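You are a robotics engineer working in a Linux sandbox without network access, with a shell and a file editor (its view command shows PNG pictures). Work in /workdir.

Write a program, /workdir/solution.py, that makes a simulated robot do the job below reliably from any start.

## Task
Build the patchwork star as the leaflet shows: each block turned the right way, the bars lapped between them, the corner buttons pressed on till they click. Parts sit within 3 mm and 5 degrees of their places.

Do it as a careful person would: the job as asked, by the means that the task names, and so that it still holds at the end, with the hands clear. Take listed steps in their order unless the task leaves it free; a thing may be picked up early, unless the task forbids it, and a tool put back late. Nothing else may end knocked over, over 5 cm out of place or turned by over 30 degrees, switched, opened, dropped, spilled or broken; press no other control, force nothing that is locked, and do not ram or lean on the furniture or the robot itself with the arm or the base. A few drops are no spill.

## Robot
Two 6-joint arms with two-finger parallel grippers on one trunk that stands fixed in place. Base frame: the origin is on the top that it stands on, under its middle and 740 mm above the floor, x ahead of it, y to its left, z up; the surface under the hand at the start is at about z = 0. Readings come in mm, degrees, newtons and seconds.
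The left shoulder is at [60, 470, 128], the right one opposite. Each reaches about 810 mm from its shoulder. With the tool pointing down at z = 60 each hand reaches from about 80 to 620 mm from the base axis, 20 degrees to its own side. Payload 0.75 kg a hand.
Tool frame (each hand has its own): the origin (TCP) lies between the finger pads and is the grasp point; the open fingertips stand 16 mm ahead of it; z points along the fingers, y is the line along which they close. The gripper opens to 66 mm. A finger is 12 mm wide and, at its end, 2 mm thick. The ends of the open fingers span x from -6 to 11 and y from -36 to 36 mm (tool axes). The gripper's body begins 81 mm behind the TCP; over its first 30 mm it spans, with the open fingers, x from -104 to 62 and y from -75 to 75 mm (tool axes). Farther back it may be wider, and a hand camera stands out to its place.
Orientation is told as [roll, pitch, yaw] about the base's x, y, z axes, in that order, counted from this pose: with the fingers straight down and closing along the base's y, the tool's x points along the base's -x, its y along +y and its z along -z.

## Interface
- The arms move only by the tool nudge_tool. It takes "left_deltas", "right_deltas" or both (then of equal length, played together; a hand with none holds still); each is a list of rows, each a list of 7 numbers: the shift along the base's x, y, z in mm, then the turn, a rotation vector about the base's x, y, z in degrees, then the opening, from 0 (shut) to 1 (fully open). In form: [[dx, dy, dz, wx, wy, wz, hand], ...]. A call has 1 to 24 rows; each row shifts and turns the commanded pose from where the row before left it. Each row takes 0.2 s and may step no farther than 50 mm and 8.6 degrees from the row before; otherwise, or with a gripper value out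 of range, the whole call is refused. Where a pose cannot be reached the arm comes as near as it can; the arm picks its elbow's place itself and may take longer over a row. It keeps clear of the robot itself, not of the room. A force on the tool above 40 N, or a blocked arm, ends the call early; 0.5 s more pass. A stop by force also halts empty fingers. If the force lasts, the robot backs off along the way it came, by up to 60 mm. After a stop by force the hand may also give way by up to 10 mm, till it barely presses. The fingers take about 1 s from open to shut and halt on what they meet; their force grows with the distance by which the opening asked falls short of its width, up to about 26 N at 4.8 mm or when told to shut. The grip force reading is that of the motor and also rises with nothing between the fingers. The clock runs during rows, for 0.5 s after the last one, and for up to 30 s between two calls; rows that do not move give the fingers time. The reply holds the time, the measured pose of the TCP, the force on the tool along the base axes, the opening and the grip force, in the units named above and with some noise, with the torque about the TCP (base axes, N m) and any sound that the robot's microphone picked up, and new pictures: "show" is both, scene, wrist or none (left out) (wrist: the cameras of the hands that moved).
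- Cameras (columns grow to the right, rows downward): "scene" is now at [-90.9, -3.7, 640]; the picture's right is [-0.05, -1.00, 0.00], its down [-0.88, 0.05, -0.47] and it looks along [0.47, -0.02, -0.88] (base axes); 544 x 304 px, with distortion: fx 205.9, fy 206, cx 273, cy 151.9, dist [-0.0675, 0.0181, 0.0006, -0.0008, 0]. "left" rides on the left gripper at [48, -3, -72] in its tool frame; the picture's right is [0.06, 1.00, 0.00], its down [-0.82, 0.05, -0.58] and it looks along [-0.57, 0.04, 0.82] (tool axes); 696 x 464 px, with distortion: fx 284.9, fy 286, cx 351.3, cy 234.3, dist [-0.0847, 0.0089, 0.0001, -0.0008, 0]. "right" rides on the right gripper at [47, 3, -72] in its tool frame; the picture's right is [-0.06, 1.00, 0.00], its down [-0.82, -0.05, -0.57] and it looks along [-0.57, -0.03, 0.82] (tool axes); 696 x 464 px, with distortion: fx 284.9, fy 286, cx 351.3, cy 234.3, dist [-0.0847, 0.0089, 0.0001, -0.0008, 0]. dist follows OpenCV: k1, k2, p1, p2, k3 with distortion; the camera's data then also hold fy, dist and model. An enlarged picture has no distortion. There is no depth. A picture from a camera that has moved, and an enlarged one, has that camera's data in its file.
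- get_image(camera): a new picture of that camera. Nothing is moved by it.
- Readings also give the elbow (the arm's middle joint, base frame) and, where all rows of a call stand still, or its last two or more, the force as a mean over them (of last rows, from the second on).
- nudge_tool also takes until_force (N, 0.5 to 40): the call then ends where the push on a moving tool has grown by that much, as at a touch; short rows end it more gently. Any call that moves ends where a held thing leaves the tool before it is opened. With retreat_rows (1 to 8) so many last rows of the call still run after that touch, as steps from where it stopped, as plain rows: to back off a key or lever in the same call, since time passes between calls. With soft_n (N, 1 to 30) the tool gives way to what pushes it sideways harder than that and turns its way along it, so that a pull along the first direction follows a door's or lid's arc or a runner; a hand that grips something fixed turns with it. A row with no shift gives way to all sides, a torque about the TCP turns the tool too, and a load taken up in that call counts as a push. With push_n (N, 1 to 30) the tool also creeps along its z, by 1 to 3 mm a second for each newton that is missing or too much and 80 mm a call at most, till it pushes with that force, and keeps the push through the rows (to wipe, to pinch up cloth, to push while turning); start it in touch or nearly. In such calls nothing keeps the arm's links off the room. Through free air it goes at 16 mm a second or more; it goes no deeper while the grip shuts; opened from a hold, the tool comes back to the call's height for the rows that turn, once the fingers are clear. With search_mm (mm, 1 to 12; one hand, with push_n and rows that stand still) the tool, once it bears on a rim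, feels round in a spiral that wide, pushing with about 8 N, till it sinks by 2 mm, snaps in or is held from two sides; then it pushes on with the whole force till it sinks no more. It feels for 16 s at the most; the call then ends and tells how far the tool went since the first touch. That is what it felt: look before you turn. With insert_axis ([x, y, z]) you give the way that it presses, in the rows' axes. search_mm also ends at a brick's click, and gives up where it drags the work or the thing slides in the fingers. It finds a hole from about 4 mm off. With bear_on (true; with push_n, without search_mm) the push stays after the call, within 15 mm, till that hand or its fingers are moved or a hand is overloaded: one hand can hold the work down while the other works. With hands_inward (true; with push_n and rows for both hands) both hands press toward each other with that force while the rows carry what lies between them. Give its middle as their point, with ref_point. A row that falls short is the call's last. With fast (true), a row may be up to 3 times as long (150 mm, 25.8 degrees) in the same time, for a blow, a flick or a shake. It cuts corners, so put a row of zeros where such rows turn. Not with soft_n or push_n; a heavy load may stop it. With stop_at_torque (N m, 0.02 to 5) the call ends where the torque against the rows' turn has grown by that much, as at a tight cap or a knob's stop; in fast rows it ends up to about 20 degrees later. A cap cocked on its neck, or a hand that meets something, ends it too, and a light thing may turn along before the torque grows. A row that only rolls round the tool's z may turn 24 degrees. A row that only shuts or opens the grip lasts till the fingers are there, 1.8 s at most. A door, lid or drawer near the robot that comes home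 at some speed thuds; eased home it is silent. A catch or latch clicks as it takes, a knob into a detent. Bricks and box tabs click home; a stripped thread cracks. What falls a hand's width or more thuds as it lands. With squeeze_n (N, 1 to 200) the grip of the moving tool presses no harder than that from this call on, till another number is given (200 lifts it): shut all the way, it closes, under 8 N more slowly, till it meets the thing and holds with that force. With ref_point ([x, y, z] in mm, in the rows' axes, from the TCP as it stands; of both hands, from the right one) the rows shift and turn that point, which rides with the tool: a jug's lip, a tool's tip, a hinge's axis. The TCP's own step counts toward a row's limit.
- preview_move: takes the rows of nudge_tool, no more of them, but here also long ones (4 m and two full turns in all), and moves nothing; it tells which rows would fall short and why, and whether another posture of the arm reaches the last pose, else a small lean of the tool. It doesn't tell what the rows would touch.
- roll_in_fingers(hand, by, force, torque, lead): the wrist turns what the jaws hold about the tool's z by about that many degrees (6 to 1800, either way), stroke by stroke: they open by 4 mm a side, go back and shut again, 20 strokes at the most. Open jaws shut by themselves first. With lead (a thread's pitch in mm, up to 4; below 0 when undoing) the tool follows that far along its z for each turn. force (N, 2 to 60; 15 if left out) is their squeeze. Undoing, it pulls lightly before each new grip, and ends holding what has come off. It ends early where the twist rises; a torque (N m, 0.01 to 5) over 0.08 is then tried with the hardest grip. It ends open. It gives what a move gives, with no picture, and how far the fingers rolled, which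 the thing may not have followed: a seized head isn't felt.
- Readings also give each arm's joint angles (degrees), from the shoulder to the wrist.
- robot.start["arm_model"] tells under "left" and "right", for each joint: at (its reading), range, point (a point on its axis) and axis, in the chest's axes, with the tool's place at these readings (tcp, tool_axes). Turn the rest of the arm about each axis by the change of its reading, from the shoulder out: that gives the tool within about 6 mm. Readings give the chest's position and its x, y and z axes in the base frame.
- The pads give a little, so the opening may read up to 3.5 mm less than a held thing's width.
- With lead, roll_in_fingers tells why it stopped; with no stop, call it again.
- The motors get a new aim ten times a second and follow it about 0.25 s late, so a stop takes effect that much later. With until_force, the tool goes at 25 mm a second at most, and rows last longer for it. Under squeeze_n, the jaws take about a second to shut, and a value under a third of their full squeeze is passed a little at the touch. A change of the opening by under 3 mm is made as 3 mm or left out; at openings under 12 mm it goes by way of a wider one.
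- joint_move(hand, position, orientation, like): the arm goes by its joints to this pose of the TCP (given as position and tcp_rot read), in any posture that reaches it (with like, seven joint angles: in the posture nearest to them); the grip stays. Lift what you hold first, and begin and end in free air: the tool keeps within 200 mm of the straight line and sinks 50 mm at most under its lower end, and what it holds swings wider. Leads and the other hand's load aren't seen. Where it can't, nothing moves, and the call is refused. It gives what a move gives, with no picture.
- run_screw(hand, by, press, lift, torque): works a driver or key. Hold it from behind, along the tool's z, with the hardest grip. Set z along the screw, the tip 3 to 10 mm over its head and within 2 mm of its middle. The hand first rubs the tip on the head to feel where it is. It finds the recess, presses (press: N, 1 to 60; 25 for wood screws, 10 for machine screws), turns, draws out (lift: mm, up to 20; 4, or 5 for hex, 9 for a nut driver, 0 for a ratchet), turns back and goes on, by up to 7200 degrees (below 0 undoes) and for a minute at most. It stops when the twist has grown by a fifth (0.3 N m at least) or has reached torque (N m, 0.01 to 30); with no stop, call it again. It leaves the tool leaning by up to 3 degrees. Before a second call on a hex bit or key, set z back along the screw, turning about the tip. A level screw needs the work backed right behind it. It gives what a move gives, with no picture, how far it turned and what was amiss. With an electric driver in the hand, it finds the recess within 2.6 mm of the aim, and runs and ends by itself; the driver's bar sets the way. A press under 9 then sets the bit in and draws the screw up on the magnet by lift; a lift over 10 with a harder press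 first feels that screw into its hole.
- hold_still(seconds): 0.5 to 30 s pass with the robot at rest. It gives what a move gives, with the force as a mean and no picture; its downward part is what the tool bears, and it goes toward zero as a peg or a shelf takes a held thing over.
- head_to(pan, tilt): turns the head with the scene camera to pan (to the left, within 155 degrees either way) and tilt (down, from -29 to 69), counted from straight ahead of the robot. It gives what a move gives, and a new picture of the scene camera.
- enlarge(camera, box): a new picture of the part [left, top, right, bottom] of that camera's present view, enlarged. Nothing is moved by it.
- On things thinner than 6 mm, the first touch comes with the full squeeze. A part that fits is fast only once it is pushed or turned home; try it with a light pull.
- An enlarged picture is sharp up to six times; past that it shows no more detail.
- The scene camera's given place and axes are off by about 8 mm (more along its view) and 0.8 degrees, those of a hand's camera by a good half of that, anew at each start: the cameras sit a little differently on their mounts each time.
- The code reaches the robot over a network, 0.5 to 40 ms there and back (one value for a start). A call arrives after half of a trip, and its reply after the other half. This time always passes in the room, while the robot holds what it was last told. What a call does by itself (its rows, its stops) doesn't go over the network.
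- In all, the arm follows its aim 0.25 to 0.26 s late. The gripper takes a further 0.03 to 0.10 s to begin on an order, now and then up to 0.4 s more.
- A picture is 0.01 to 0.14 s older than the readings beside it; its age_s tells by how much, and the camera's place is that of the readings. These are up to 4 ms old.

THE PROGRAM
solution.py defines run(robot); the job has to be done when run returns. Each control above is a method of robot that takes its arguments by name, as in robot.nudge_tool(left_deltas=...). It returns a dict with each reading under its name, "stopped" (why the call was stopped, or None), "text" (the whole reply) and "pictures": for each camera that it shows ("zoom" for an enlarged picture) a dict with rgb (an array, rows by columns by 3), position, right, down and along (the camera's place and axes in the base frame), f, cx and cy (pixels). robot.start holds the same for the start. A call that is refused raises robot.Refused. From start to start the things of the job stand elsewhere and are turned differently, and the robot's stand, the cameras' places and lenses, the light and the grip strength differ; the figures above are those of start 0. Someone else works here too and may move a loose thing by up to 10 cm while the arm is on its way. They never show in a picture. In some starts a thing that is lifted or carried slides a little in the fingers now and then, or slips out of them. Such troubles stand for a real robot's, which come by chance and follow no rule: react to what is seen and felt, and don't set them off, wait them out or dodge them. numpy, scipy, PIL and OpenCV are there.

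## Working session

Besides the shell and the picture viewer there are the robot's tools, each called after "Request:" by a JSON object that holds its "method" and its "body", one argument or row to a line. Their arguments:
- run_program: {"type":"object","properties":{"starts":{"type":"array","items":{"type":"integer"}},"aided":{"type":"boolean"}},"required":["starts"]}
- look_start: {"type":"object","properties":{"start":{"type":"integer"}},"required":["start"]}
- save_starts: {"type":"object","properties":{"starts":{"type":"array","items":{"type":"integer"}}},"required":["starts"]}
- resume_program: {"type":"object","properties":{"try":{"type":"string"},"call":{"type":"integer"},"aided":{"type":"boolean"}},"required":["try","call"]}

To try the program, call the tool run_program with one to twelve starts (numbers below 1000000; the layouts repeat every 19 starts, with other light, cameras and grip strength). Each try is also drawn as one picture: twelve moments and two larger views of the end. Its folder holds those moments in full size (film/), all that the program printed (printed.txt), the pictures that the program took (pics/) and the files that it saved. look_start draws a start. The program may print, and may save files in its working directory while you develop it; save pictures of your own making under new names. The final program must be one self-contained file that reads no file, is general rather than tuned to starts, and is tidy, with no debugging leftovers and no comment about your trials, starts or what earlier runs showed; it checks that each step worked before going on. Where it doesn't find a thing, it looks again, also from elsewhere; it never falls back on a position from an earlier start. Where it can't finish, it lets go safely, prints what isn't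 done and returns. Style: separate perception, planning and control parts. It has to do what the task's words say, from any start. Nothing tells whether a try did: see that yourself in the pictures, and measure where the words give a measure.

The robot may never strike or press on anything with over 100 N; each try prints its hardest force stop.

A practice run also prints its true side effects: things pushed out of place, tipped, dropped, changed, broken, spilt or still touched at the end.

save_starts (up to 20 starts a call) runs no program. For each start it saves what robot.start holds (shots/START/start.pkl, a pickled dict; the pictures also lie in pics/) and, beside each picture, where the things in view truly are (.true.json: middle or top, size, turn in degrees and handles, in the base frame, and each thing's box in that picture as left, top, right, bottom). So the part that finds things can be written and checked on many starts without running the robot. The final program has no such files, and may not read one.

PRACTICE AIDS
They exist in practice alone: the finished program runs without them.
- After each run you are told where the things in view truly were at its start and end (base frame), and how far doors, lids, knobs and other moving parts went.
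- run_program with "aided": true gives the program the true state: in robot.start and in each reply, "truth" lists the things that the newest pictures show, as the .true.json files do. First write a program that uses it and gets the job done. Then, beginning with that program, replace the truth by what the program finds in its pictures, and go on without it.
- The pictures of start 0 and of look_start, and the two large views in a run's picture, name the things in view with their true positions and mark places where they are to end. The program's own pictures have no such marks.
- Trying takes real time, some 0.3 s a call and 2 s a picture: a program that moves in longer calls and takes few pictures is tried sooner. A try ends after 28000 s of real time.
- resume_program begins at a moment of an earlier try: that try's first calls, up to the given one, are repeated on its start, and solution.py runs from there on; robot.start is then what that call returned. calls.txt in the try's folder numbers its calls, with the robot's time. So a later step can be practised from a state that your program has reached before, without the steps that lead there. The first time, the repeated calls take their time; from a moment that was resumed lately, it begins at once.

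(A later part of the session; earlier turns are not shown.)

```bash
cd /workdir && cat src/60*.py src/70*.py
```

```text
# ======================================================================================
# Control: one soft arm
# ======================================================================================


class Setback(Exception):
    """A step did not work out; the job takes stock and goes on from there."""


class Arm:
    """Drives one arm to true poses, allowing for its sag and for the friction of its joints.

    The robot takes only steps of its commanded pose, so aim is an estimate of that pose as joint angles.
    A joint starts to move once its aim leads by more than its PLAY.
    """

    PLAY = np.array([0.2, 0.85, 0.5, 0.2, 0.28, 0.25])
    SAG = np.array([0, 0.16, 0.04, 0.5, 0.5, 0])
    FINEST = np.array([0.03, 0.03, 0.04, 0.08, 0.08, 0.08])
    ROW_SHIFT, ROW_TURN, ROWS = 32.0, 7.0, 24
    CONTACT = 6.0

    def __init__(self, robot, hand):
        self.robot, self.hand = robot, hand
        self.model = ArmModel(robot.start, hand)
        self.kinematics = self.model.kinematics
        self.note(robot.start)
        self.aim = self.holding_aim(self.q)
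        self.opening = min(1.0, self.gap / FULL_GAP)
        self.clicks = 0
        self.cargo = None

    def note(self, reply):
        self.reply = reply
        self.q = self.kinematics.read(reply, self.hand)
        self.angles = self.model.true_angles(self.q)
        self.tool = self.kinematics.forward(self.angles)
        self.gap = reply[self.hand + "_finger_gap"]
        self.force = np.array(reply[self.hand + "_force"], float)

    def points(self):
        """Points on the outside of the hand and of what it carries, in the tool's frame."""
        points = hand_points(max(self.gap, self.opening * FULL_GAP))
        if self.cargo:
            points = np.vstack([points, carry(self.cargo.place, self.cargo.kind.shape.points[::3])])
        return points

    @property
    def holding(self):
        return self.cargo is not None and self.gap > grip_width(self.cargo.kind, inverse(self.cargo.place)) - 4

    @property
    def away(self):
        return np.linalg.norm(self.tool[:3, 3] - rest_pose(self.hand)[:3, 3]) > 40

    def bodies(self):
        """The hand and what it carries, each as (shape, pose)."""
        return [(HAND, self.tool)] + ([(self.cargo.kind.shape, self.tool @ self.cargo.place)] if self.cargo else [])

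    def fingers(self):
        return [carry(self.tool, corners) for side in (-1, 1) for corners in finger_corners(self.gap, side)]

    def outline(self):
        """The whole arm as convex pieces, each given by its corners in the room."""
        elbow, wrist, _, _ = self.kinematics.chain(self.angles)
        links = [np.vstack([end + JOINT_HOUSING, elbow + JOINT_HOUSING]) for end in (self.kinematics.shoulder, wrist)]
        return self.fingers() + [carry(self.tool, piece) for piece in PALM_PIECES] + links

    def holding_aim(self, q):
        return q - self.SAG * self.kinematics.load(q)

    def command(self, aims, **options):
        """Sends one row for each aim."""
        poses = [self.kinematics.forward(aim) for aim in [self.aim] + list(aims)]
        rows = [[*map(float, last[:3, 3] - first[:3, 3]), *map(float, rotation_vector(last[:3, :3] @ first[:3, :3].T)),
                 float(self.opening)] for first, last in zip(poses, poses[1:])]
        for begin in range(0, len(rows), self.ROWS):
            part = rows[begin:begin + self.ROWS]
            self.note(self.robot.nudge_tool(**{self.hand + "_deltas": part}, **options))
            self.aim = np.array(aims[begin + len(part) - 1])
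            self.clicks += any(sound in str(self.reply.get("heard")) for sound in ("snap", "click"))
            if self.reply["stopped"]:
                self.aim = self.q.copy()
                raise Setback(f"the {self.hand} arm was stopped: {self.reply['stopped']}")

    def follow(self, way, touching=False):
        """Moves along a list of true joint angles, one row each; in free air, learns where the aim stands."""
        expected, heading, aims = self.q, np.zeros(6), []
        for angles in way:
            goal = self.model.readings(angles)
            heading = np.sign(goal - expected) * (abs(goal - expected) > self.FINEST)
            expected = np.where(heading != 0, goal, expected)
            aims.append(self.holding_aim(expected) + self.PLAY * heading)
        before = self.q
        self.command(aims)
        if touching or self.force[2] > self.CONTACT:
            return
        lead = self.aim - self.holding_aim(self.q)
        moved = (heading != 0) & (abs(self.q - before) > self.FINEST)
        likely = np.where(moved, 0.35 * lead + 0.65 * self.PLAY * heading, lead)
        self.aim = self.aim - lead + np.clip(likely, -1.2 * self.PLAY, 1.2 * self.PLAY)

    def rows_between(self, first, last, route, pace=1.0):
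        """True joint angles, row by row, from first to last, with a gentle end."""
        for count in itertools.count(1):
            fractions = np.arange(1, count + 1) / count
            way = route(first, last, fractions + 0.5 * fractions ** 2 * (1 - fractions))
            if any(angles is None for angles in way):
                raise Setback(f"the {self.hand} arm cannot reach that far")
            poses = [self.kinematics.forward(angles) for angles in [first] + way]
            steps = np.array([pose_twist(inverse(a) @ b) for a, b in zip(poses, poses[1:])]).reshape(-1, 2, 3)
            if (np.linalg.norm(steps, axis=2) < pace * np.array([self.ROW_SHIFT, self.ROW_TURN])).all():
                return way

    def travel(self, stations, route):
        stations = [self.angles] + list(stations)
        self.follow([angles for first, last in zip(stations, stations[1:])
                     for angles in self.rows_between(first, last, route)])

    def angles_for(self, tool):
        angles = self.kinematics.solve(tool)
        if self.kinematics.margin(angles) < -4:
            raise Setback(f"the {self.hand} arm cannot reach that far")
        return angles

    def move(self, tool, pace=0.5, touching=False):
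        self.follow(self.rows_between(self.angles, self.angles_for(tool), self.kinematics.route, pace), touching)

    def rise_to(self, height):
        """Moves up, slowly at first, till hand and cargo are at this height; empty fingers first slide out."""
        out = UP if self.cargo else pad_frame(self.tool)[:3, 2]
        needed = max(height - carry(self.tool, self.points())[:, 2].min(), 0 if self.cargo else 35)
        for way in np.arange(needed, 3, -2):
            clear = shifted(self.tool, min(way, 35) * out)
            stations = [self.kinematics.solve(tool) for tool in (clear, shifted(clear, max(way - 35, 0) * UP))]
            if min(map(self.kinematics.margin, stations)) > -4:
                route = self.kinematics.route
                self.follow(self.rows_between(self.angles, stations[0], route, 0.25) + self.rows_between(*stations, route, 0.5))
                return

    def release(self):
        """Opens the fingers a little and draws them clear."""
        self.relax()
        self.open_to(self.gap + LEAVING_ROOM + 1)
        self.cargo = None
        self.rise_to(CARRY_HEIGHT + 10)

    def abandon(self):
        """Lowers the cargo onto whatever is under it and lets go."""
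        for _ in range(40):
            if self.force[2] > self.CONTACT or carry(self.tool, self.points())[:, 2].min() < 0:
                break
            self.move(shifted(self.tool, -7 * UP), touching=True)
        self.release()

    def nudge(self, *twists, **options):
        """Shifts and turns the aim, one row for each twist, along the room's axes and about the tool's middle."""
        aims, tool = [], self.kinematics.forward(self.model.true_angles(self.aim))
        for twist in twists:
            tool = pose(tool[:3, 3] + twist[:3], rotation(twist[3:]) @ tool[:3, :3])
            aims.append(self.model.readings(self.angles_for(tool)))
        self.command(aims, **options)

    def settle(self, tool, tolerance=1.5, tries=4):
        """Moves to a pose close by, and corrects until the tool is there."""
        for _ in range(tries):
            error = pose_twist(inverse(self.tool) @ tool)
            if np.linalg.norm(error[:3]) < tolerance and np.linalg.norm(error[3:]) < tolerance / 2:
                break
            self.move(tool)

    def open_to(self, gap):
        self.opening = float(np.clip(gap / FULL_GAP, 0, 1))
        self.command([self.aim] * 2)

    def relax(self):
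        """Stops pushing."""
        self.command([self.holding_aim(self.q)])

    def picture(self, pushing=False):
        """A picture of the hand's camera, taken at rest."""
        self.command([self.aim if pushing else self.holding_aim(self.q)], show="wrist")
        return Picture(self.reply["pictures"][self.hand], self.tool @ self.model.mount, self.fingers())

# ======================================================================================
# Control: looking about and moving through the room
# ======================================================================================


class Workshop:
    """The robot at its table: keeps the picture of the world up to date and moves the hands through it."""

    HEAD_TILT = 55
    OVERVIEW_SLOPES, OVERVIEW_FOCAL = np.array([0.88, 0.46]), 600
    SEARCH_SPOTS = lattice((140, 420), (-540, -270, 0, 270, 540), [0])[:, :2]

    def __init__(self, robot):
        self.robot = robot
        self.arms = {hand: Arm(robot, hand) for hand in HANDS}
        self.world = World()
        self.planner = Planner(self.world, {hand: arm.kinematics for hand, arm in self.arms.items()})
        self.head, self.head_correction = None, np.eye(4)
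        self.whites = {}
        self.busy = None

    def turn_head(self, pan):
        data = self.robot.head_to(pan=pan, tilt=self.HEAD_TILT)["pictures"]["scene"]
        self.head = Picture(data, camera_pose(data) @ self.head_correction)

    def enlarged(self, corners):
        box = np.clip([corners.min(0), corners.max(0)], 0, self.head.size).astype(int).ravel().tolist()
        return self.robot.enlarge(camera="scene", box=box)["pictures"]["zoom"]

    def head_picture(self, data):
        return Picture(data, self.head.place, [piece for arm in self.arms.values() if arm.away for piece in arm.outline()])

    def overview(self, pan=0):
        """A sharp picture of the table from the head, joined from four enlarged ones."""
        self.turn_head(pan)
        middle, half = self.head.middle, self.head.focal * self.OVERVIEW_SLOPES
        tiles = [matched(self.enlarged(np.array([middle - 4 * np.array(side), middle + half * side])), self.head)
                 for side in itertools.product((-1, 1), repeat=2)]
        picture = self.head_picture(stitched(tiles, self.OVERVIEW_FOCAL))
        self.whites["scene"] = table_colour([picture])  #DBG
        return ColourView(picture, table_colour([picture]))

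    def close_up(self, points):
        """An enlarged picture from the head that takes in these points."""
        if not self.head.sees(points).all():
            self.turn_head(float(np.degrees(np.arctan2(*points.mean(0)[1::-1])) / 2))
        return self.head_picture(self.enlarged(self.head.project(points)))

    def look_for_board(self):
        """Returns an overview that shows the board, and the board's pose in it."""
        for pan in (0, 20, -20):
            view = self.overview(pan)
            fit = find_board(view, self.world)
            if fit.quality > 0.7:
                return view, fit.place
        raise Setback("the board is not to be seen")

    def aligned(self, view, seen_board):
        """The same view, with the camera put where the board's known pose says that it is."""
        view.picture.place = self.world.board @ inverse(seen_board) @ view.picture.place
        return ColourView(view.picture, view.white)

    def calibrate(self):
        """Learns the errors of both arms and of the head camera; begins anew if the board is moved meanwhile."""
        self.rest()
        view, seen = self.look_for_board()
        for _ in range(3):
            self.world.board = levelled(seen)
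            self.world.fixtures = find_leaflets(self.aligned(view, seen))
            calibration, before = Calibration(self.robot.start, self.world.board), seen
            for hand, arm in self.arms.items():
                pictures = []
                for angles in self.planner.viewpoints(hand, arm.model.mount):
                    self.go(arm, arm.kinematics.forward(angles), route=joint_route)
                    pictures.append(arm.picture())
                    calibration.add(hand, arm.q, pictures[-1], self.world.assembly())
                self.whites[hand] = table_colour(pictures)
            self.rest()
            view, seen = self.look_for_board()
            if calibration.sound() and np.abs(pose_twist(inverse(before) @ seen)).max() < 3:
                for hand, arm in self.arms.items():
                    arm.model = calibration.models[hand]
                    arm.note(arm.reply)
                self.world.board = levelled(calibration.board)
                self.head_correction = inverse(view.picture.place) @ self.world.board @ inverse(seen) @ view.picture.place
                return
        raise Setback("the arms' views of the board do not agree")

    def glance(self):
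        """Finds the board anew and returns the overview."""
        view, seen = self.look_for_board()
        self.world.board = levelled(seen)
        return self.aligned(view, seen)

    def survey(self):
        """Finds the board, the leaflets and all loose parts anew."""
        hints = [(part.kind, part.middle[:2]) for part in self.world.strays()]
        last_spot = [self.busy.tool[:2, 3]] if self.busy else []
        self.rest()
        overviews = [self.glance()]
        self.world.fixtures, self.world.parts = find_leaflets(overviews[0]), []
        self.add_parts(overviews[0])
        for pan in (-25, 25):
            if self.world.missing():
                view = self.overview(pan)
                fit = fit_edges([view.picture], self.world.assembly(), self.world.board, HEAD_SPREAD)
                overviews.append(self.aligned(view, fit.place) if fit.quality > 0.7 else view)
                self.add_parts(overviews[-1])
        self.world.doubted = None
        for kind in self.world.missing():
            self.seek(kind, overviews, [spot for each, spot in hints if each is kind] + last_spot)

    def add_parts(self, view):
        """Notes the parts that a view shows upright on the table, but for one that a hand has just failed to take."""
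        doubted = self.world.doubted
        self.world.parts += [Part(part.kind, levelled(part.place))
                             for part in find_parts(view, self.world.missing(), self.world.bodies())
                             if not doubted or np.linalg.norm(part.middle - doubted.middle) > 10]

    def seek(self, kind, overviews, likely):
        """Looks closely for a part that may lie any way up: round the likely spots, then all over the table."""
        def leads(spots):
            for spot in spots:
                overview = max(overviews, key=lambda view: view.picture.place[:3, 2] @ unit(np.r_[spot, 0] - view.picture.place[:3, 3]))
                score, place = rough_poses([overview], kind, self.world.bodies(), spot, 1)[0]
                yield score, spot, carry(place, kind.middle) if score > 0.5 else np.r_[spot, 10], overview

        def all_leads():
            yield from leads(likely)
            yield from sorted(leads(self.SEARCH_SPOTS), key=lambda lead: -lead[0])

        for score, spot, target, overview in all_leads():
            dbg('SEEK', kind.name, score, spot, target)  #DBG
            views, bodies = self.close_views(target), self.world.bodies()
            if views:
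                views.append(overview)
                keep('seek', kind=kind.name, spot=spot, views=[(dict(rgb=cv2.imencode('.png', np.clip(v.picture.rgb, 0, 255).astype(np.uint8))[1], f=v.picture.focal[0], fy=v.picture.focal[1], cx=v.picture.middle[0] + .5, cy=v.picture.middle[1] + .5, dist=v.picture.distortion), v.picture.place, v.picture.blockers, v.white) for v in views]); snapshot(self)  #DBG
                guesses = [place for _, place in rough_poses(views, kind, bodies, spot, 5)]
                guesses += [self.world.board @ slot.local for slot in self.world.next_slots() if slot.kind is kind]
                part = find_stray(views, kind, bodies, guesses)
                if part:
                    dbg('FOUND', part.stray, part.middle, round(tilt_of(part.place))); keep('found', place=part.place)  #DBG
                    self.world.parts.append(part)
                    return

    def close_views(self, target):
        """Two views of a target from the hand that gets nearest to it, or none."""
        for arm in sorted(self.arms.values(), key=lambda each: np.linalg.norm(each.kinematics.shoulder - target)):
            views = []
            for tool in self.planner.lookouts(arm.hand, arm.model.mount, target, self.head.place[:3, 3]):
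                arm.opening = 1.0
                self.go(arm, tool)
                views.append(self.view(arm))
            if views:
                return views
        return []

    def rest(self):
        for arm in self.arms.values():
            if arm.away:
                self.swing(arm, rest_pose(arm.hand))
        self.busy = None

    def make_room(self, arm):
        """Parks the other hand."""
        other = self.arms[other_hand(arm.hand)]
        if other.away:
            self.swing(other, rest_pose(other.hand))
        self.busy = arm

    def go(self, arm, tool, route=None):
        self.make_room(arm)
        self.swing(arm, tool, route)

    def swing(self, arm, tool, route=None):
        self.busy, route = arm, route or arm.kinematics.route
        obstacles = self.arms[other_hand(arm.hand)].bodies()
        stations = self.planner.way(arm.hand, arm.angles, arm.angles_for(tool), arm.points(), route, obstacles)
        if not stations:
            raise Setback(f"the {arm.hand} hand finds no free way")
        arm.travel(stations, route)

    def view(self, arm):
        return ColourView(arm.picture(), self.whites[arm.hand])
```

```bash
cd /workdir && cat src/80*.py src/90*.py
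```

```text
# ======================================================================================
# Control: taking, setting down and fitting in
# ======================================================================================


class Handler:
    """Takes the part of a planned move, from where it lies or from the other hand, and sets it down."""

    def __init__(self, workshop, move):
        self.workshop, self.world, self.move = workshop, workshop.world, move
        self.arm, self.other = workshop.arms[move.hand], workshop.arms[other_hand(move.hand)]
        self.kind = move.part.kind

    @property
    def place(self):
        return self.arm.tool @ self.arm.cargo.place

    def see_part(self, guess, reaches, tolerance):
        """Measures where the part to be taken lies for this hand."""
        view, place, stray = self.workshop.view(self.arm), guess, self.move.part.stray
        others = self.world.bodies(without=self.move.part) + [(HAND, self.other.tool)]
        for reach in reaches:
            place, score = fit_part(view, self.kind, place, others, reach, (5, 5, 4, 1, 1, 1) if stray else (8, 8, 5, 0.3, 0.3, 5))
        keep('hover', hand=self.arm.hand, kind=self.kind.name, cam=view.picture.place, tool=self.arm.tool, place=place, board=self.world.board, filled=[x.filled for x in self.world.slots])  #DBG
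        dbg('hover', round(score, 2), pose_twist(inverse(guess) @ place))  #DBG
        if score < 0.6 or np.linalg.norm(place[:2, 3] - guess[:2, 3]) > tolerance:
            raise Setback(f"the {self.kind.name} is not where it was")
        if stray:
            return place
        if not turned_right(view, self.kind, place):
            raise Setback(f"the {self.kind.name} does not lie as it seemed to")
        return level_pose(*place[:3, 3], yaw_of(guess if self.kind is BUTTON else place))

    def see_held(self, pictures, others=(), fresh=False):
        """Measures how the part sits in the fingers."""
        if not self.arm.holding:
            raise Setback(f"the {self.kind.name} has slipped out")
        fit = track_held(pictures, self.kind, self.place, self.arm.tool, others, fresh)
        dbg('  held', round(fit.quality, 2), pose_twist(inverse(self.place) @ fit.place))  #DBG
        if fit.quality > 0.5:
            self.arm.cargo.place = inverse(self.arm.tool) @ fit.place
        return fit.quality > 0.5

    def grasp(self, place):
        """Comes down on the part, with two looks on the way, and closes the fingers on it."""
        arm, grip = self.arm, self.move.grip
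        width = grip_width(self.kind, grip)
        arm.opening = min(1.0, (width + self.move.room) / FULL_GAP)
        self.workshop.swing(arm, backed_off(place @ grip, CARRY_HEIGHT))
        place = self.see_part(place, (12, 6) if self.move.part.stray else (24, 8), 16)
        outline = carry(inverse(pad_frame(place @ grip)) @ place, self.kind.shape.points)
        arm.settle(backed_off(place @ grip, outline[abs(outline[:, 0]) < 30, 2].max() + 17), 2.5)
        place = self.see_part(place, (8,), 6)
        arm.move(backed_off(place @ grip, 1), 0.3)
        arm.settle(place @ grip, 1.5, 2)
        dbg('at part', pose_twist(inverse(place @ grip) @ arm.tool), arm.force)  #DBG
        held = inverse(arm.tool) @ place
        arm.open_to(0)
        dbg('gripped', arm.gap, arm.force)  #DBG
        if abs(arm.gap - width + 1) > 3:
            arm.open_to(width + self.move.room)
            raise Setback(f"the fingers did not close on the {self.kind.name}")
        arm.cargo = Part(self.kind, held)

    def take(self):
        self.workshop.make_room(self.arm)
        self.world.doubted = self.move.part
        self.grasp(self.move.part.place)
        self.world.doubted = None
        self.world.parts.remove(self.move.part)
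        self.arm.rise_to(CARRY_HEIGHT)
        self.see_held([self.arm.picture()], fresh=True)

    def take_over(self):
        """Has the other hand hold out the bar, and takes it from there."""
        giver = self.other
        self.workshop.go(giver, self.move.part.place @ inverse(giver.cargo.place))
        giver.relax()
        self.grasp(giver.tool @ giver.cargo.place)
        giver.release()
        self.workshop.make_room(self.arm)
        self.see_held([self.arm.picture()], fresh=True)

    def set_down(self, insist=False):
        """Stands the part at the goal; unless told to insist, keeps hold of it where something else lies there."""
        def over_goal(height):
            return shifted(self.move.goal, height * UP) @ inverse(self.arm.cargo.place)

        self.workshop.go(self.arm, over_goal(CARRY_HEIGHT))
        self.see_held([self.arm.picture()])
        self.arm.move(over_goal(8))
        self.arm.move(over_goal(-2), 0.15, touching=True)
        height = self.place[2, 3] - self.move.goal[2, 3]
        dbg('down', pose_twist(inverse(self.move.goal) @ self.place), self.arm.force)  #DBG
        if height > 5 and not insist:
            raise Setback(f"something lies where the {self.kind.name} was to be put down")
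        self.world.parts.append(settled(Part(self.kind, shifted(self.place, -height * UP))))
        self.arm.release()


class Fitter(Handler):
    """Brings the part of a planned move into its slot, and makes sure that it sits there."""

    TRIMS = ((0, 0), (0, 0), (1.5, 0), (-1.5, 0), (0, 1), (0, -1), (3, 0), (-3, 0))
    LIGHT_PUSH, FIRM_PUSH, HARD_PUSH = 8.0, 18.0, 30.0

    def __init__(self, workshop, move):
        super().__init__(workshop, move)
        self.slot, self.clicks = move.slot, self.arm.clicks
        self.board, self.seat_on_board = self.world.board, inverse(self.world.board) @ move.goal

    @property
    def seat(self):
        return self.board @ self.seat_on_board

    @property
    def error(self):
        return misplacement(self.kind, self.place, self.seat)

    @property
    def ends(self):
        return end_heights(self.kind, self.place, self.seat)

    @property
    def clicked(self):
        return self.arm.clicks > self.clicks

    def over_seat(self, height, aside=(0, 0)):
        grip = inverse(self.arm.cargo.place) if self.arm.cargo else self.move.grip
        return self.seat @ level_pose(*aside, height) @ grip

    def built(self):
        return [(shape, self.board @ local) for shape, local in self.world.assembly()]

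    def fill(self):
        self.take()
        self.workshop.go(self.arm, self.over_seat(CARRY_HEIGHT - self.seat[2, 3]))
        self.fit_in()
        self.make_sure(by_sight=True)

    def approve(self):
        """Makes sure of a part that has dropped into its slot."""
        self.workshop.go(self.arm, self.over_seat(CARRY_HEIGHT - self.seat[2, 3]))
        self.make_sure(by_sight=False)
        self.world.parts.remove(self.move.part)

    def see_board(self, pushing=False, with_head=True):
        """Measures where the board stands for this hand; returns its picture and, for a dark bar, one of the head."""
        picture, part = self.arm.picture(pushing), [(self.kind.shape, self.place if self.arm.cargo else self.seat)]
        fit = track_board(picture, self.world, part)
        dbg('  board', round(fit.quality, 2), len(fit.points), pose_twist(inverse(self.world.board) @ fit.place))  #DBG
        if fit.quality < 0.6:
            raise Setback("the board is not where it was")
        self.world.board, self.board = levelled(fit.place), fit.place
        if self.kind is DARK and with_head:
            from_head = self.workshop.close_up(carry(self.seat, lattice((-135, 135), (-45, 45), (0, 70))))
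            fit = refine([from_head], self.world.assembly(), self.board, HEAD_SPREAD, part, (20, 6))
            from_head.place = self.board @ inverse(fit.place) @ from_head.place
            keep('head', cam=from_head.place, outline=self.arm.outline())  #DBG
            dbg('  head', round(fit.quality, 2))  #DBG
            if fit.quality > 0.6:
                return [picture, from_head]
        return [picture]

    def look(self, pushing=False, with_head=True):
        """Measures the seat and the held part together."""
        k = len(REC[0].log)  #DBG
        pictures = self.see_board(pushing, with_head)
        if not self.see_held(pictures, self.built()):
            raise Setback(f"the {self.kind.name} sits badly in the fingers")
        keep('look', k=k, hand=self.arm.hand, kind=self.kind.name, cam=pictures[0].place, tool=self.arm.tool, place=self.place, board=self.board, seat=self.seat, filled=[x.filled for x in self.world.slots])  #DBG
        dbg('look', self.error, self.arm.force)  #DBG

    def fit_in(self):
        """Lines the part up over its seat and sinks it; where it catches, draws it out and aims a little aside."""
        arm, top = self.arm, self.slot.catches[0]
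        by_fixed_bar = self.kind.family == "block" and self.slot.local[1, 3] > PITCH / 2
        aside = self.seat_on_board[:2, :2].T @ (0, -3 * by_fixed_bar)
        self.look(with_head=False)
        arm.settle(self.over_seat(max(top, BAR_HEIGHT * by_fixed_bar) + 15, aside), 2)
        for attempt, trim in enumerate(self.TRIMS):
            arm.move(self.over_seat(top + 9, aside))
            self.look()
            for height in (top + 5.5, top + 2):
                arm.move(self.over_seat(height, trim))
            dbg('ready', self.error, arm.force)  #DBG
            if all(self.sink_past(catch, trim) for catch in self.slot.catches):
                self.sink_home()
                dbg('RESULT', self.kind.name, self.slot.local[:2, 3], 'tries', attempt + 1)  #DBG
                arm.release()
                return
            self.draw_out(top + 15)
        raise Setback(f"the {self.kind.name} does not go in")

    def sink_past(self, catch, trim):
        """Lowers the part a little below the height of a catch; tells whether it slid past."""
        for depth in (3, 5, 7, 9):
            if self.ends.mean() < catch - 2.2 or self.arm.force[2] > self.LIGHT_PUSH:
                break
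            self.arm.move(self.over_seat(catch - depth, trim), 0.07, touching=True)
            dbg('tap', self.error, self.arm.force)  #DBG
        if self.kind.family == "bar":
            self.look(pushing=True)
        low, high = self.ends
        return low + high < 2 * (catch - 1.8) and high - low < 3.5

    def sink_home(self):
        """Lowers the part down its guides till the fingers can go no lower, or a button clicks."""
        end = HANDLING[self.kind.family].short_of_seat
        for goal in (end, end - 2):
            if self.error[2] > end + 0.8 and self.arm.force[2] < self.LIGHT_PUSH:
                self.arm.move(self.over_seat(goal, self.error[:2] / 2), 0.1, touching=True)
                dbg('sink', self.error, self.arm.force)  #DBG
        if self.kind is BUTTON:
            self.bear_down(self.FIRM_PUSH)

    def draw_out(self, height):
        """Lifts the part off its guides; a bar is kept level on the way, or it would wedge on a pin."""
        for _ in range(8 * (self.kind.family == "bar")):
            low, high = self.ends
            if low > self.slot.catches[0]:
                break
            if self.arm.force[2] < -self.LIGHT_PUSH:
                self.arm.release()
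                raise Setback(f"the {self.kind.name} is stuck")
            self.arm.move(self.over_seat(max(high + 3, low + 7), self.error[:2]), 0.15, touching=True)
            self.look()
        self.arm.move(self.over_seat(height, self.error[:2]), 0.25)

    def bear_down(self, push):
        """Pushes down, giving way to the side, till a click or till the push is reached."""
        arm = self.arm
        for _ in range(20):
            if self.clicked or arm.force[2] > push:
                break
            sideways = np.linalg.norm(arm.force[:2])
            arm.nudge((*(0.5 * arm.force[:2] * max(0.0, 1 - 4 / (sideways + 1e-9))), -2, 0, 0, 0))
            dbg('bear', arm.tool[:3, 3], arm.force, 'CLICK' * self.clicked)  #DBG

    def make_sure(self, by_sight):
        """Looks at the part in its slot, and presses it home unless it is plainly there or has clicked."""
        k = len(REC[0].log)  #DBG
        pictures = self.see_board()
        fit = track_seated(pictures, self.kind, self.seat, self.built())
        keep('check', k=k, hand=self.arm.hand, kind=self.kind.name, cam=pictures[0].place, tool=self.arm.tool, place=fit.place, board=self.board, seat=self.seat, filled=[x.filled for x in self.world.slots])  #DBG
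        dbg('CHECK', round(fit.quality, 2), pose_twist(inverse(self.seat) @ fit.place))  #DBG
        x, y, height, turn = misplacement(self.kind, fit.place, self.seat)
        if self.kind is BUTTON and self.clicked:
            self.slot.filled = True
        elif fit.quality > 0.5 and np.hypot(x, y) < 2.5 and abs(turn) < 3:
            plain = by_sight and self.kind is not BUTTON and height < 2
            self.slot.filled = plain or self.press_home() or self.press_home()
        if not self.slot.filled:
            raise Setback(f"the {self.kind.name} does not sit in its place")

    def press_home(self):
        """Presses on the part's top, a bar's toward both ends; tells whether it was felt to sit down."""
        heights = [self.press(along) for along in ((-PITCH, PITCH) if self.kind.family == "bar" else [0])]
        return self.clicked or max(np.abs(heights)) < (2 if self.kind is BUTTON else 3.2)

    def press(self, along):
        """Presses with the shut fingertips; returns how far over its height in the finished star they met the part."""
        arm, turn = self.arm, self.arm.tool[:3, :3]
        spot = carry(self.seat, (along, 0, self.kind.height))
        tool = pose(spot - turn @ FINGERTIP, turn)
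        arm.open_to(0)
        arm.settle(shifted(tool, 22 * UP), 2)
        arm.move(shifted(tool, 9 * UP), 0.2, touching=True)
        if arm.force[2] < self.LIGHT_PUSH:
            arm.move(shifted(tool, 2 * UP), 0.1, touching=True)
        self.bear_down(self.HARD_PUSH if self.kind is BUTTON else 1.5 * self.LIGHT_PUSH)
        self.see_board(pushing=True, with_head=False)
        height = carry(inverse(self.seat) @ arm.tool, FINGERTIP)[2] - self.kind.height
        dbg('press', height, arm.force, 'CLICK' * self.clicked)  #DBG
        arm.relax()
        arm.rise_to(CARRY_HEIGHT + 10)
        return height

# ======================================================================================
# The job
# ======================================================================================


class Job:
    """Fills the slots step by step; after a setback it takes stock, clears up and plans anew."""

    PATIENCE = 12

    def __init__(self, robot):
        self.workshop = Workshop(robot)
        self.world, self.planner = self.workshop.world, self.workshop.planner
        self.troubles = (Setback, robot.Refused, ValueError)
        self.calibrated, self.inspected, self.visited = False, False, []

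    def build(self):
        idle = 0
        while idle < self.PATIENCE:
            left = len(self.world.open_slots())
            try:
                if self.work():
                    return
            except self.troubles as trouble:
                dbg('SETBACK', trouble); isinstance(trouble, Setback) or print(traceback.format_exc()[-600:])  #DBG
                print(f"Setback: {trouble}.")
            idle = 0 if len(self.world.open_slots()) < left else idle + 1

    def work(self):
        """Takes stock and works on from there; tells whether the star is finished."""
        self.free_hands()
        if not self.calibrated:
            self.workshop.calibrate()
            self.calibrated = True
        if not self.world.open_slots() and self.inspect():
            return True
        self.workshop.survey()
        dbg('SURVEY', len(self.world.parts), len(self.world.open_slots()))  #DBG
        while self.world.open_slots() and not self.world.strays() and self.make_move():
            self.planner.failures.clear()
        if self.world.strays():
            self.clear_up(self.world.strays()[0])
        return False

    def make_move(self):
        """Brings one part to its slot or toward it; where none can be had, shifts what may be in the way instead."""
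        snapshot(self.workshop)  #DBG
        slots, busy = self.world.next_slots(), self.workshop.busy
        parts = [part for part in self.world.parts if any(part.kind is slot.kind for slot in slots)]
        if not parts:
            raise Setback(f"no {slots[0].kind.name} is to be found")
        move = self.planner.next_move(parts, slots, busy and busy.hand)
        if move is None:
            self.shift(parts[0])
            return False
        dbg('MOVE', move.hand, move.part.kind.name, move.part.place[:2, 3], move.slot and move.slot.local[:2, 3], 'lean', round(180 - tilt_of(move.grip)), 'reach', round(np.linalg.norm((move.goal[:3, 3] - self.planner.kinematics[move.hand].shoulder)[:2])))  #DBG
        self.planner.failures.append(move.manner)
        stage(self, move)  #DBG
        if move.slot:
            Fitter(self.workshop, move).fill()
        else:
            handler = Handler(self.workshop, move)
            handler.take()
            handler.set_down()
        return True

    def clear_up(self, stray):
        """Presses a fallen part home if it has dropped into its slot, else picks it up."""
        snapshot(self.workshop)  #DBG
        for slot in self.world.next_slots():
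            move = slot not in self.visited and lies_in(stray, slot, self.world.board) and self.planner.visit(stray, slot)
            if move:
                dbg('VISIT', move.hand, stray.kind.name)  #DBG
                self.visited.append(slot)
                Fitter(self.workshop, move).approve()
                return
        self.shift(stray)

    def shift(self, part):
        """Stands a part on the open table; where the fingers can't get at it, one of its neighbours."""
        def gap(other):
            return clearance(carry(other.place, other.kind.shape.points), [(part.kind.shape, part.place)], 50)

        neighbours = sorted((other for other in self.world.parts if other is not part and gap(other) < 50), key=gap)
        move = next(filter(None, map(self.planner.rescue, [part] + neighbours)), None)
        if move is None:
            raise Setback(f"the {part.kind.name} can't be gripped")
        dbg('RESCUE', move.hand, move.part.kind.name, move.part.middle, 'cost', move.cost, 'room', move.room, 'pad', carry(move.grip, PAD_POINT), 'dir', move.grip[:3, 2])  #DBG
        self.planner.failures.append(move.manner)
        Handler(self.workshop, move).take()
        self.put_down(self.workshop.arms[move.hand])

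    def put_down(self, arm):
        """Stands what a hand holds on the open table; a bar that it can't stand upright changes hands first."""
        kind, grip = arm.cargo.kind, inverse(arm.cargo.place)
        if kind.family == "bar" and grip[2, 2] > -0.5:
            move = self.planner.handover(arm.hand, arm.cargo)
            if move:
                dbg('HANDOVER', move.hand, move.part.middle, round(yaw_of(move.part.place)), 'cost', move.cost, 'pad', carry(move.grip, PAD_POINT))  #DBG
                self.planner.failures.append(move.manner)
                Handler(self.workshop, move).take_over()
                return self.put_down(self.workshop.arms[move.hand])
        view = self.workshop.glance()
        spots = [spot for spot in self.planner.free_spots(arm.cargo) if view.bare(kind, spot)]
        move = self.planner.putting_down(arm.hand, arm.cargo, spots)
        dbg('PUT', len(spots), move and (move.goal[:3, 3], round(tilt_of(move.goal)), move.cost))  #DBG
        return Handler(self.workshop, move).set_down(insist=True) if move else arm.abandon()

    def free_hands(self):
        """Draws the hands clear of the table's things, and puts down what one of them still holds."""
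        arms = [arm for arm in self.workshop.arms.values() if arm.away and self.calibrated]
        for arm in sorted(arms, key=lambda each: each.holding):
            if arm.holding and not any(other.holding for other in arms if other is not arm):
                self.workshop.make_room(arm)
                arm.rise_to(CARRY_HEIGHT)
                self.put_down(arm)
            else:
                arm.release()

    def inspect(self):
        """A last look at the whole star; a slot that does not show its part's colours is opened once more."""
        self.workshop.rest()
        view = self.workshop.glance()
        snapshot(self.workshop)  #DBG
        wrong = [] if self.inspected else [slot for slot in self.world.slots if not shows_colours(view, self.world, slot)]
        self.inspected = True
        for slot in wrong:
            slot.filled = False
        return not wrong

    def leave(self):
        """Lets go safely, parks the hands and tells what is left to do."""
        try:
            for arm in self.workshop.arms.values():
                if arm.holding:
                    arm.abandon()
                elif arm.away:
                    arm.release()
            self.workshop.rest()
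        except self.troubles as trouble:
            print(f"The hands are not parked: {trouble}.")
        left = [slot.kind.name for slot in self.world.open_slots()]
        print(f"Not in place: {', '.join(left)}." if left else "The star is finished.")


def run(robot):
    robot = Rec(robot)  #DBG
    job = Job(robot)
    try:
        job.build()
    finally:
        job.leave()
        robot.save()  #DBG
```

```bash
cd /workdir && cat dev/lib.py dev/sum.py dev/brief.py dev/calls.py dev/ov.py dev/mont.py; cat tmp/plan.py | head -50; ls runs | tail -20; ls runs/014_start112
```

```text
import pickle,sys,glob,time,types
import numpy as np, cv2
src=''.join(open(f).read() for f in sorted(glob.glob('/workdir/src/*.py')))
exec(compile(src,'src','exec'),globals())
sys.path.insert(0,'/workdir/dev')
from mont import mont
np.set_printoptions(suppress=True,precision=2,linewidth=200)
def load(run): return pickle.load(open(f'/workdir/runs/{run}/log.pkl','rb'))
def pdata(entry,cam=None):
    ps=entry[2]['pictures']; p=dict(ps[cam or next(iter(ps))]); p['rgb']=cv2.imdecode(p['rgb'],1); return p
def canvas(pic,sc=1): return cv2.resize(pic.rgb[:,:,::-1],None,fx=sc,fy=sc,interpolation=cv2.INTER_CUBIC)
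def dots(im,pic,P,col=(255,0,0),r=None):
    r=r or max(.9,im.shape[1]/pic.size[0]*.3)
    sc=im.shape[1]/pic.size[0]
    for u in pic.project(P):
        if abs(u).max()<5000:
            p=((u+.5)*sc-.5)*16; cv2.circle(im,(int(p[0]),int(p[1])),int(r*16),col,-1,cv2.LINE_AA,4)
    return im
def shade(im,pic):
    sc=im.shape[1]/pic.size[0]
    for h in pic.shadows:
        s=np.vstack([np.linspace(a,b,60) for a,b in zip(h,np.roll(h,-1,0))]); dots(im,pic,carry(pic.place,np.c_[s,np.ones(len(s))]*50),(0,255,0),.7)
    return im
I4=np.eye(4)
VERB=[0]
def dbg(*a):
    if VERB[0]: print(*[round(float(v),2) if isinstance(v,float) else v for v in a])
def calib(st):
    x,M,B=pickle.load(open('/workdir/tmp/cal.pkl','rb'))[st]; return x,M,B
def handpic(L,k,h,cal,cam=None):
    x,M,B=cal; K=Kinematics(L[0][2],h); o=x[12*HANDS.index(h):][:12]; r=L[k][2]
    T=K.forward(K.read(r,h)+o[:6]); C=T@M[h]@twist_pose(o[6:])
    return Picture(pdata(L[k],cam),C,[carry(T,c) for s in(-1,1) for c in finger_corners(r[h+'_finger_gap'],s)]),T
def residuals(pic,pieces,place,others=()):
    P,Tn=visible_edges(pic,pieces,place,others); px=pic.project(P); al=pic.project(P+.1*Tn)-px; n=al[:,::-1]*(-1,1)/np.linalg.norm(al,axis=1,keepdims=True)
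    f,s=pic.edges_across(px,n,3); v=s*np.exp(-.5*(f/1.2)**2); t=v.sum(1)
    return P,(v*f).sum(1)/(t+1e-9),t/(t+.2),n
def show(pic,pieces,place,others=(),sc=2,im=None):
    P,r,w,n=residuals(pic,pieces,place,others); im=shade(canvas(pic,sc),pic) if im is None else im
    dots(im,pic,P[w>.4],(255,0,0)); dots(im,pic,P[w<=.4],(0,0,255)); return im
PAL=np.zeros((2100,3),np.uint8)
for n_,c_ in dict(grey=(110,110,110),cream=(255,255,255),board=(150,220,240),light=(0,140,255),dark=(20,50,110),red=(0,0,230),teal=(160,160,0),yellow=(0,240,240)).items(): PAL[colour_bits(n_)]=c_
def scene(run,n=0):
    L=load(run); E=[l for l in L[1:] if l[0]=='enlarge'][4*n:4*n+4]; d=[pdata(l) for l in E]
    return L,Picture(stitched(d,620),camera_pose(d[0]))
def truth_pose(t,dyaw=0): return level_pose(*t['centre'][:2],0,t['yaw']+dyaw)
KINDS={k.name:k for k in (TEAL,RED,YELLOW,LIGHT,DARK,BUTTON)}
def notes(run): return pickle.load(open(f'/workdir/runs/{run}/notes.pkl','rb'))
def looked(L,N,k):
    n=[x[2] for x in N if x[0]==k and x[1] in('look','check','hover')][0]; h=n['hand']
    pic=Picture(pdata(L[k],h),n['cam'],[carry(n['tool'],c) for s in(-1,1) for c in finger_corners(L[k][2][h+'_finger_gap'],s)])
    w=World(board=n['board'])
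    for s,f in zip(w.slots,n['filled']): s.filled=f
    return pic,w,KINDS[n['kind']],n
def overlay(L,N,k,sc=2):
    pic,w,kind,n=looked(L,N,k); im=show(pic,w.assembly(),w.board,[(kind.shape,n['place'])],sc)
    P,r,t,_=residuals(pic,[(kind.shape,I4)],n['place'],w.bodies()); dots(im,pic,P[t>.4],(0,255,255)); dots(im,pic,P[t<=.4],(255,0,255)); return im
def state(N,k):
    n=[x[2] for x in N if x[0]<=k and x[1]=='state'][-1]; w=World(board=n['board'])
    for s,f in zip(w.slots,n['filled']): s.filled=f
    w.parts=[Part(KINDS[a],T) for a,T in n['parts']]; w.fixtures=[(Shape(b,step=100),T) for b,T in n['fixtures']]
    return w,n
def overviews(L): return [k for k,l in enumerate(L) if l[0]=='head_to' and k+4<len(L) and all(x[0]=='enlarge' for x in L[k+1:k+5])]
def overview(L,N,k):
    w,n=state(N,max(k,[x[0] for x in N if x[1]=='state'][0])); p=Picture(stitched([pdata(l) for l in L[k+1:k+5]],600),camera_pose(pdata(L[k],'scene'))@n['head'])
    return ColourView(p,n['whites']['scene']),w
def u8(im): return im.clip(0,255).astype(np.uint8)
def armmodel(L,N,h):
    n=[x[2] for x in N if x[1]=='state'][0]; m=ArmModel.__new__(ArmModel); m.kinematics=Kinematics(L[0][2],h); m.rated_mount=n['mounts'][h]; m.errors=n['errors'][h]; return m
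def tool_at(L,m,k,h): return m.tool(m.kinematics.read(L[k][2],h))
def moves(run):
    out=[]
    for l in open(f'/workdir/runs/{run}/dbg.txt'):
        w=l.split()
        if w[1]=='MOVE': out.append(dict(k=int(w[0]),hand=w[2],kind=w[3],lean=int(w[-3]),reach=int(w[-1]),ev=[]))
        elif out: out[-1]['ev'].append((int(w[0]),w[1]))
    return out
import sys,re,glob
for d in sorted(glob.glob(f'/workdir/runs/{sys.argv[1]}_start*'),key=lambda s:int(s.split('start')[1])):
    try: lines=open(d+'/dbg.txt').read().split('\n')
    except FileNotFoundError: continue
    out=[]; 
    for l in lines:
        k=l.split(' ')[0]
        if ' RESULT ' in l:
            n=l.split()[2][0].upper() if 'button' not in l else 'o'; t=l.split()[-1]
            out.append(n+(f'{t}@{k}' if t!='1' else ''))
        elif 'SETBACK' in l: out.append(f'[{k}:'+re.sub(r'the |arm was stopped: stopped in row \d+ \(\w+ hand\)|; the com.*|\(the read.*','',l.split('SETBACK ')[1])[:48]+']')
        elif ' down ' in l: out.append('~')
        elif ' press ' in l and (not out or out[-1][0]!='P'): out.append(f'P@{k}')
    print(d.split('start')[1],' '.join(out))
import sys,re
run,a,b=sys.argv[1],int(sys.argv[2]),int(sys.argv[3]); out=[]
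for l in open(f'/workdir/runs/{run}/dbg.txt'):
    w=l.split()
    if not a<=int(w[0])<=b or w[1]=='board': continue
    g=[[float(x) for x in s.split()] for s in re.findall(r'\[([-\d\s.e+]*)\]',l)]
    f=lambda v:','.join('%.1f'%x for x in v)
    if w[1] in('held',): out.append(f"{w[0]} held {w[2]} {f([g[0][i] for i in(0,2,4)])}")
    elif w[1]=='head': out.append(f"head {w[3]}/{w[4]} {f([g[0][i] for i in(0,2,4)])}")
    elif w[1] in('look','ready','tap','sink','down'): out.append(f"{w[1]} {f(g[0][:3])} F{g[1][2]:.0f}")
    else: out.append(re.sub(r'\s+',' ',l.strip())[:90])
print(' | '.join(out))
import sys; sys.path.insert(0,'/workdir/dev'); from lib import *
L=load(sys.argv[1])
for k in range(int(sys.argv[2]),int(sys.argv[3])+1):
    n,kw,r,_=L[k]; h=[x for x in HANDS if x+'_deltas' in kw]
    if not h: print(k,n); continue
    h=h[0]; rows=np.array(kw[h+'_deltas'])
    print(k,h[0],len(rows),'sum',rows[:,:6].sum(0).round(1),'op',rows[-1,6].round(2),'pos',r[h+'_position'],'rot',r[h+'_tcp_rot'],'F',r[h+'_force'],'gap',r[h+'_finger_gap'],'q',np.array(r[h+'_joint angles']).round().astype(int),r.get('heard',''),(r['stopped'] or '')[:70],*r['pictures'])
import sys; sys.path.insert(0,'/workdir/dev')
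from lib import *
L=load(sys.argv[1]); N=notes(sys.argv[1])
cv2.imwrite('tmp/a.png',mont([overlay(L,N,int(k)) for k in sys.argv[4:]],int(sys.argv[2]),float(sys.argv[3])))
import pickle,sys,cv2,numpy as np
def mont(ims,cols,sc=1):
    h=max(i.shape[0] for i in ims);w=max(i.shape[1] for i in ims)
    ims=[cv2.copyMakeBorder(i,0,h-i.shape[0],0,w-i.shape[1],0) for i in ims]
    while len(ims)%cols: ims.append(ims[0]*0)
    o=np.vstack([np.hstack(ims[i:i+cols]) for i in range(0,len(ims),cols)])
    return cv2.resize(o,None,fx=sc,fy=sc,interpolation=cv2.INTER_AREA)
if __name__=='__main__':
    L=pickle.load(open(sys.argv[1]+'/log.pkl','rb'))
    if len(sys.argv)==2:
        print([(k,l[3] and l[3]['tag'],*l[2]['pictures']) for k,l in enumerate(L) if l[2]['pictures']])
    else:
        ims=[]
        for k in map(int,sys.argv[4:]):
            for c,p in L[k][2]['pictures'].items():
                im=cv2.imdecode(p['rgb'],1)[:,:,::-1].copy(); cv2.putText(im,f'{k} {c}',(5,22),0,.7,(255,0,255),2); ims.append(im)
        cv2.imwrite('tmp/a.png',mont(ims,int(sys.argv[2]),float(sys.argv[3])))
import sys; sys.path.insert(0,'/workdir/dev'); from lib import *
for s in map(int,sys.argv[1:]):
    L=load('013_start%d'%s); N=notes('013_start%d'%s); w,n=state(N,[x[0] for x in N if x[1]=='state'][0])
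    w.slots=star_slots()
    pl=Planner(w,{h:Kinematics(L[0][2],h) for h in HANDS}); busy=None; out=[]; t=time.time(); worst=0
    while w.open_slots() and len(out)<40:
        slots=w.next_slots(); t0=time.time(); m=pl.next_move([p for p in w.parts if any(p.kind is x.kind for x in slots)],slots,busy); worst=max(worst,time.time()-t0)
        if m is None: out.append('NONE'); break
        busy=m.hand; w.parts.remove(m.part)
        if m.slot: m.slot.filled=True; out.append(m.hand[0]+m.part.kind.name[0].upper()+'%d'%(np.linalg.norm((m.goal[:3,3]-pl.kinematics[m.hand].shoulder)[:2])/10))
        else: w.parts.append(Part(m.part.kind,m.goal)); out.append('~')
    print(s,' '.join(out),round(time.time()-t),round(worst,1))
013_start100
013_start101
013_start102
013_start103
013_start104
013_start105
013_start106
013_start107
014_start108
014_start109
014_start110
014_start111
014_start112
014_start113
014_start114
014_start115
014_start116
014_start117
014_start118
014_start119
calls.txt
dbg.txt
film
film.png
log.pkl
notes.pkl
pics
printed.txt
solution.py
```

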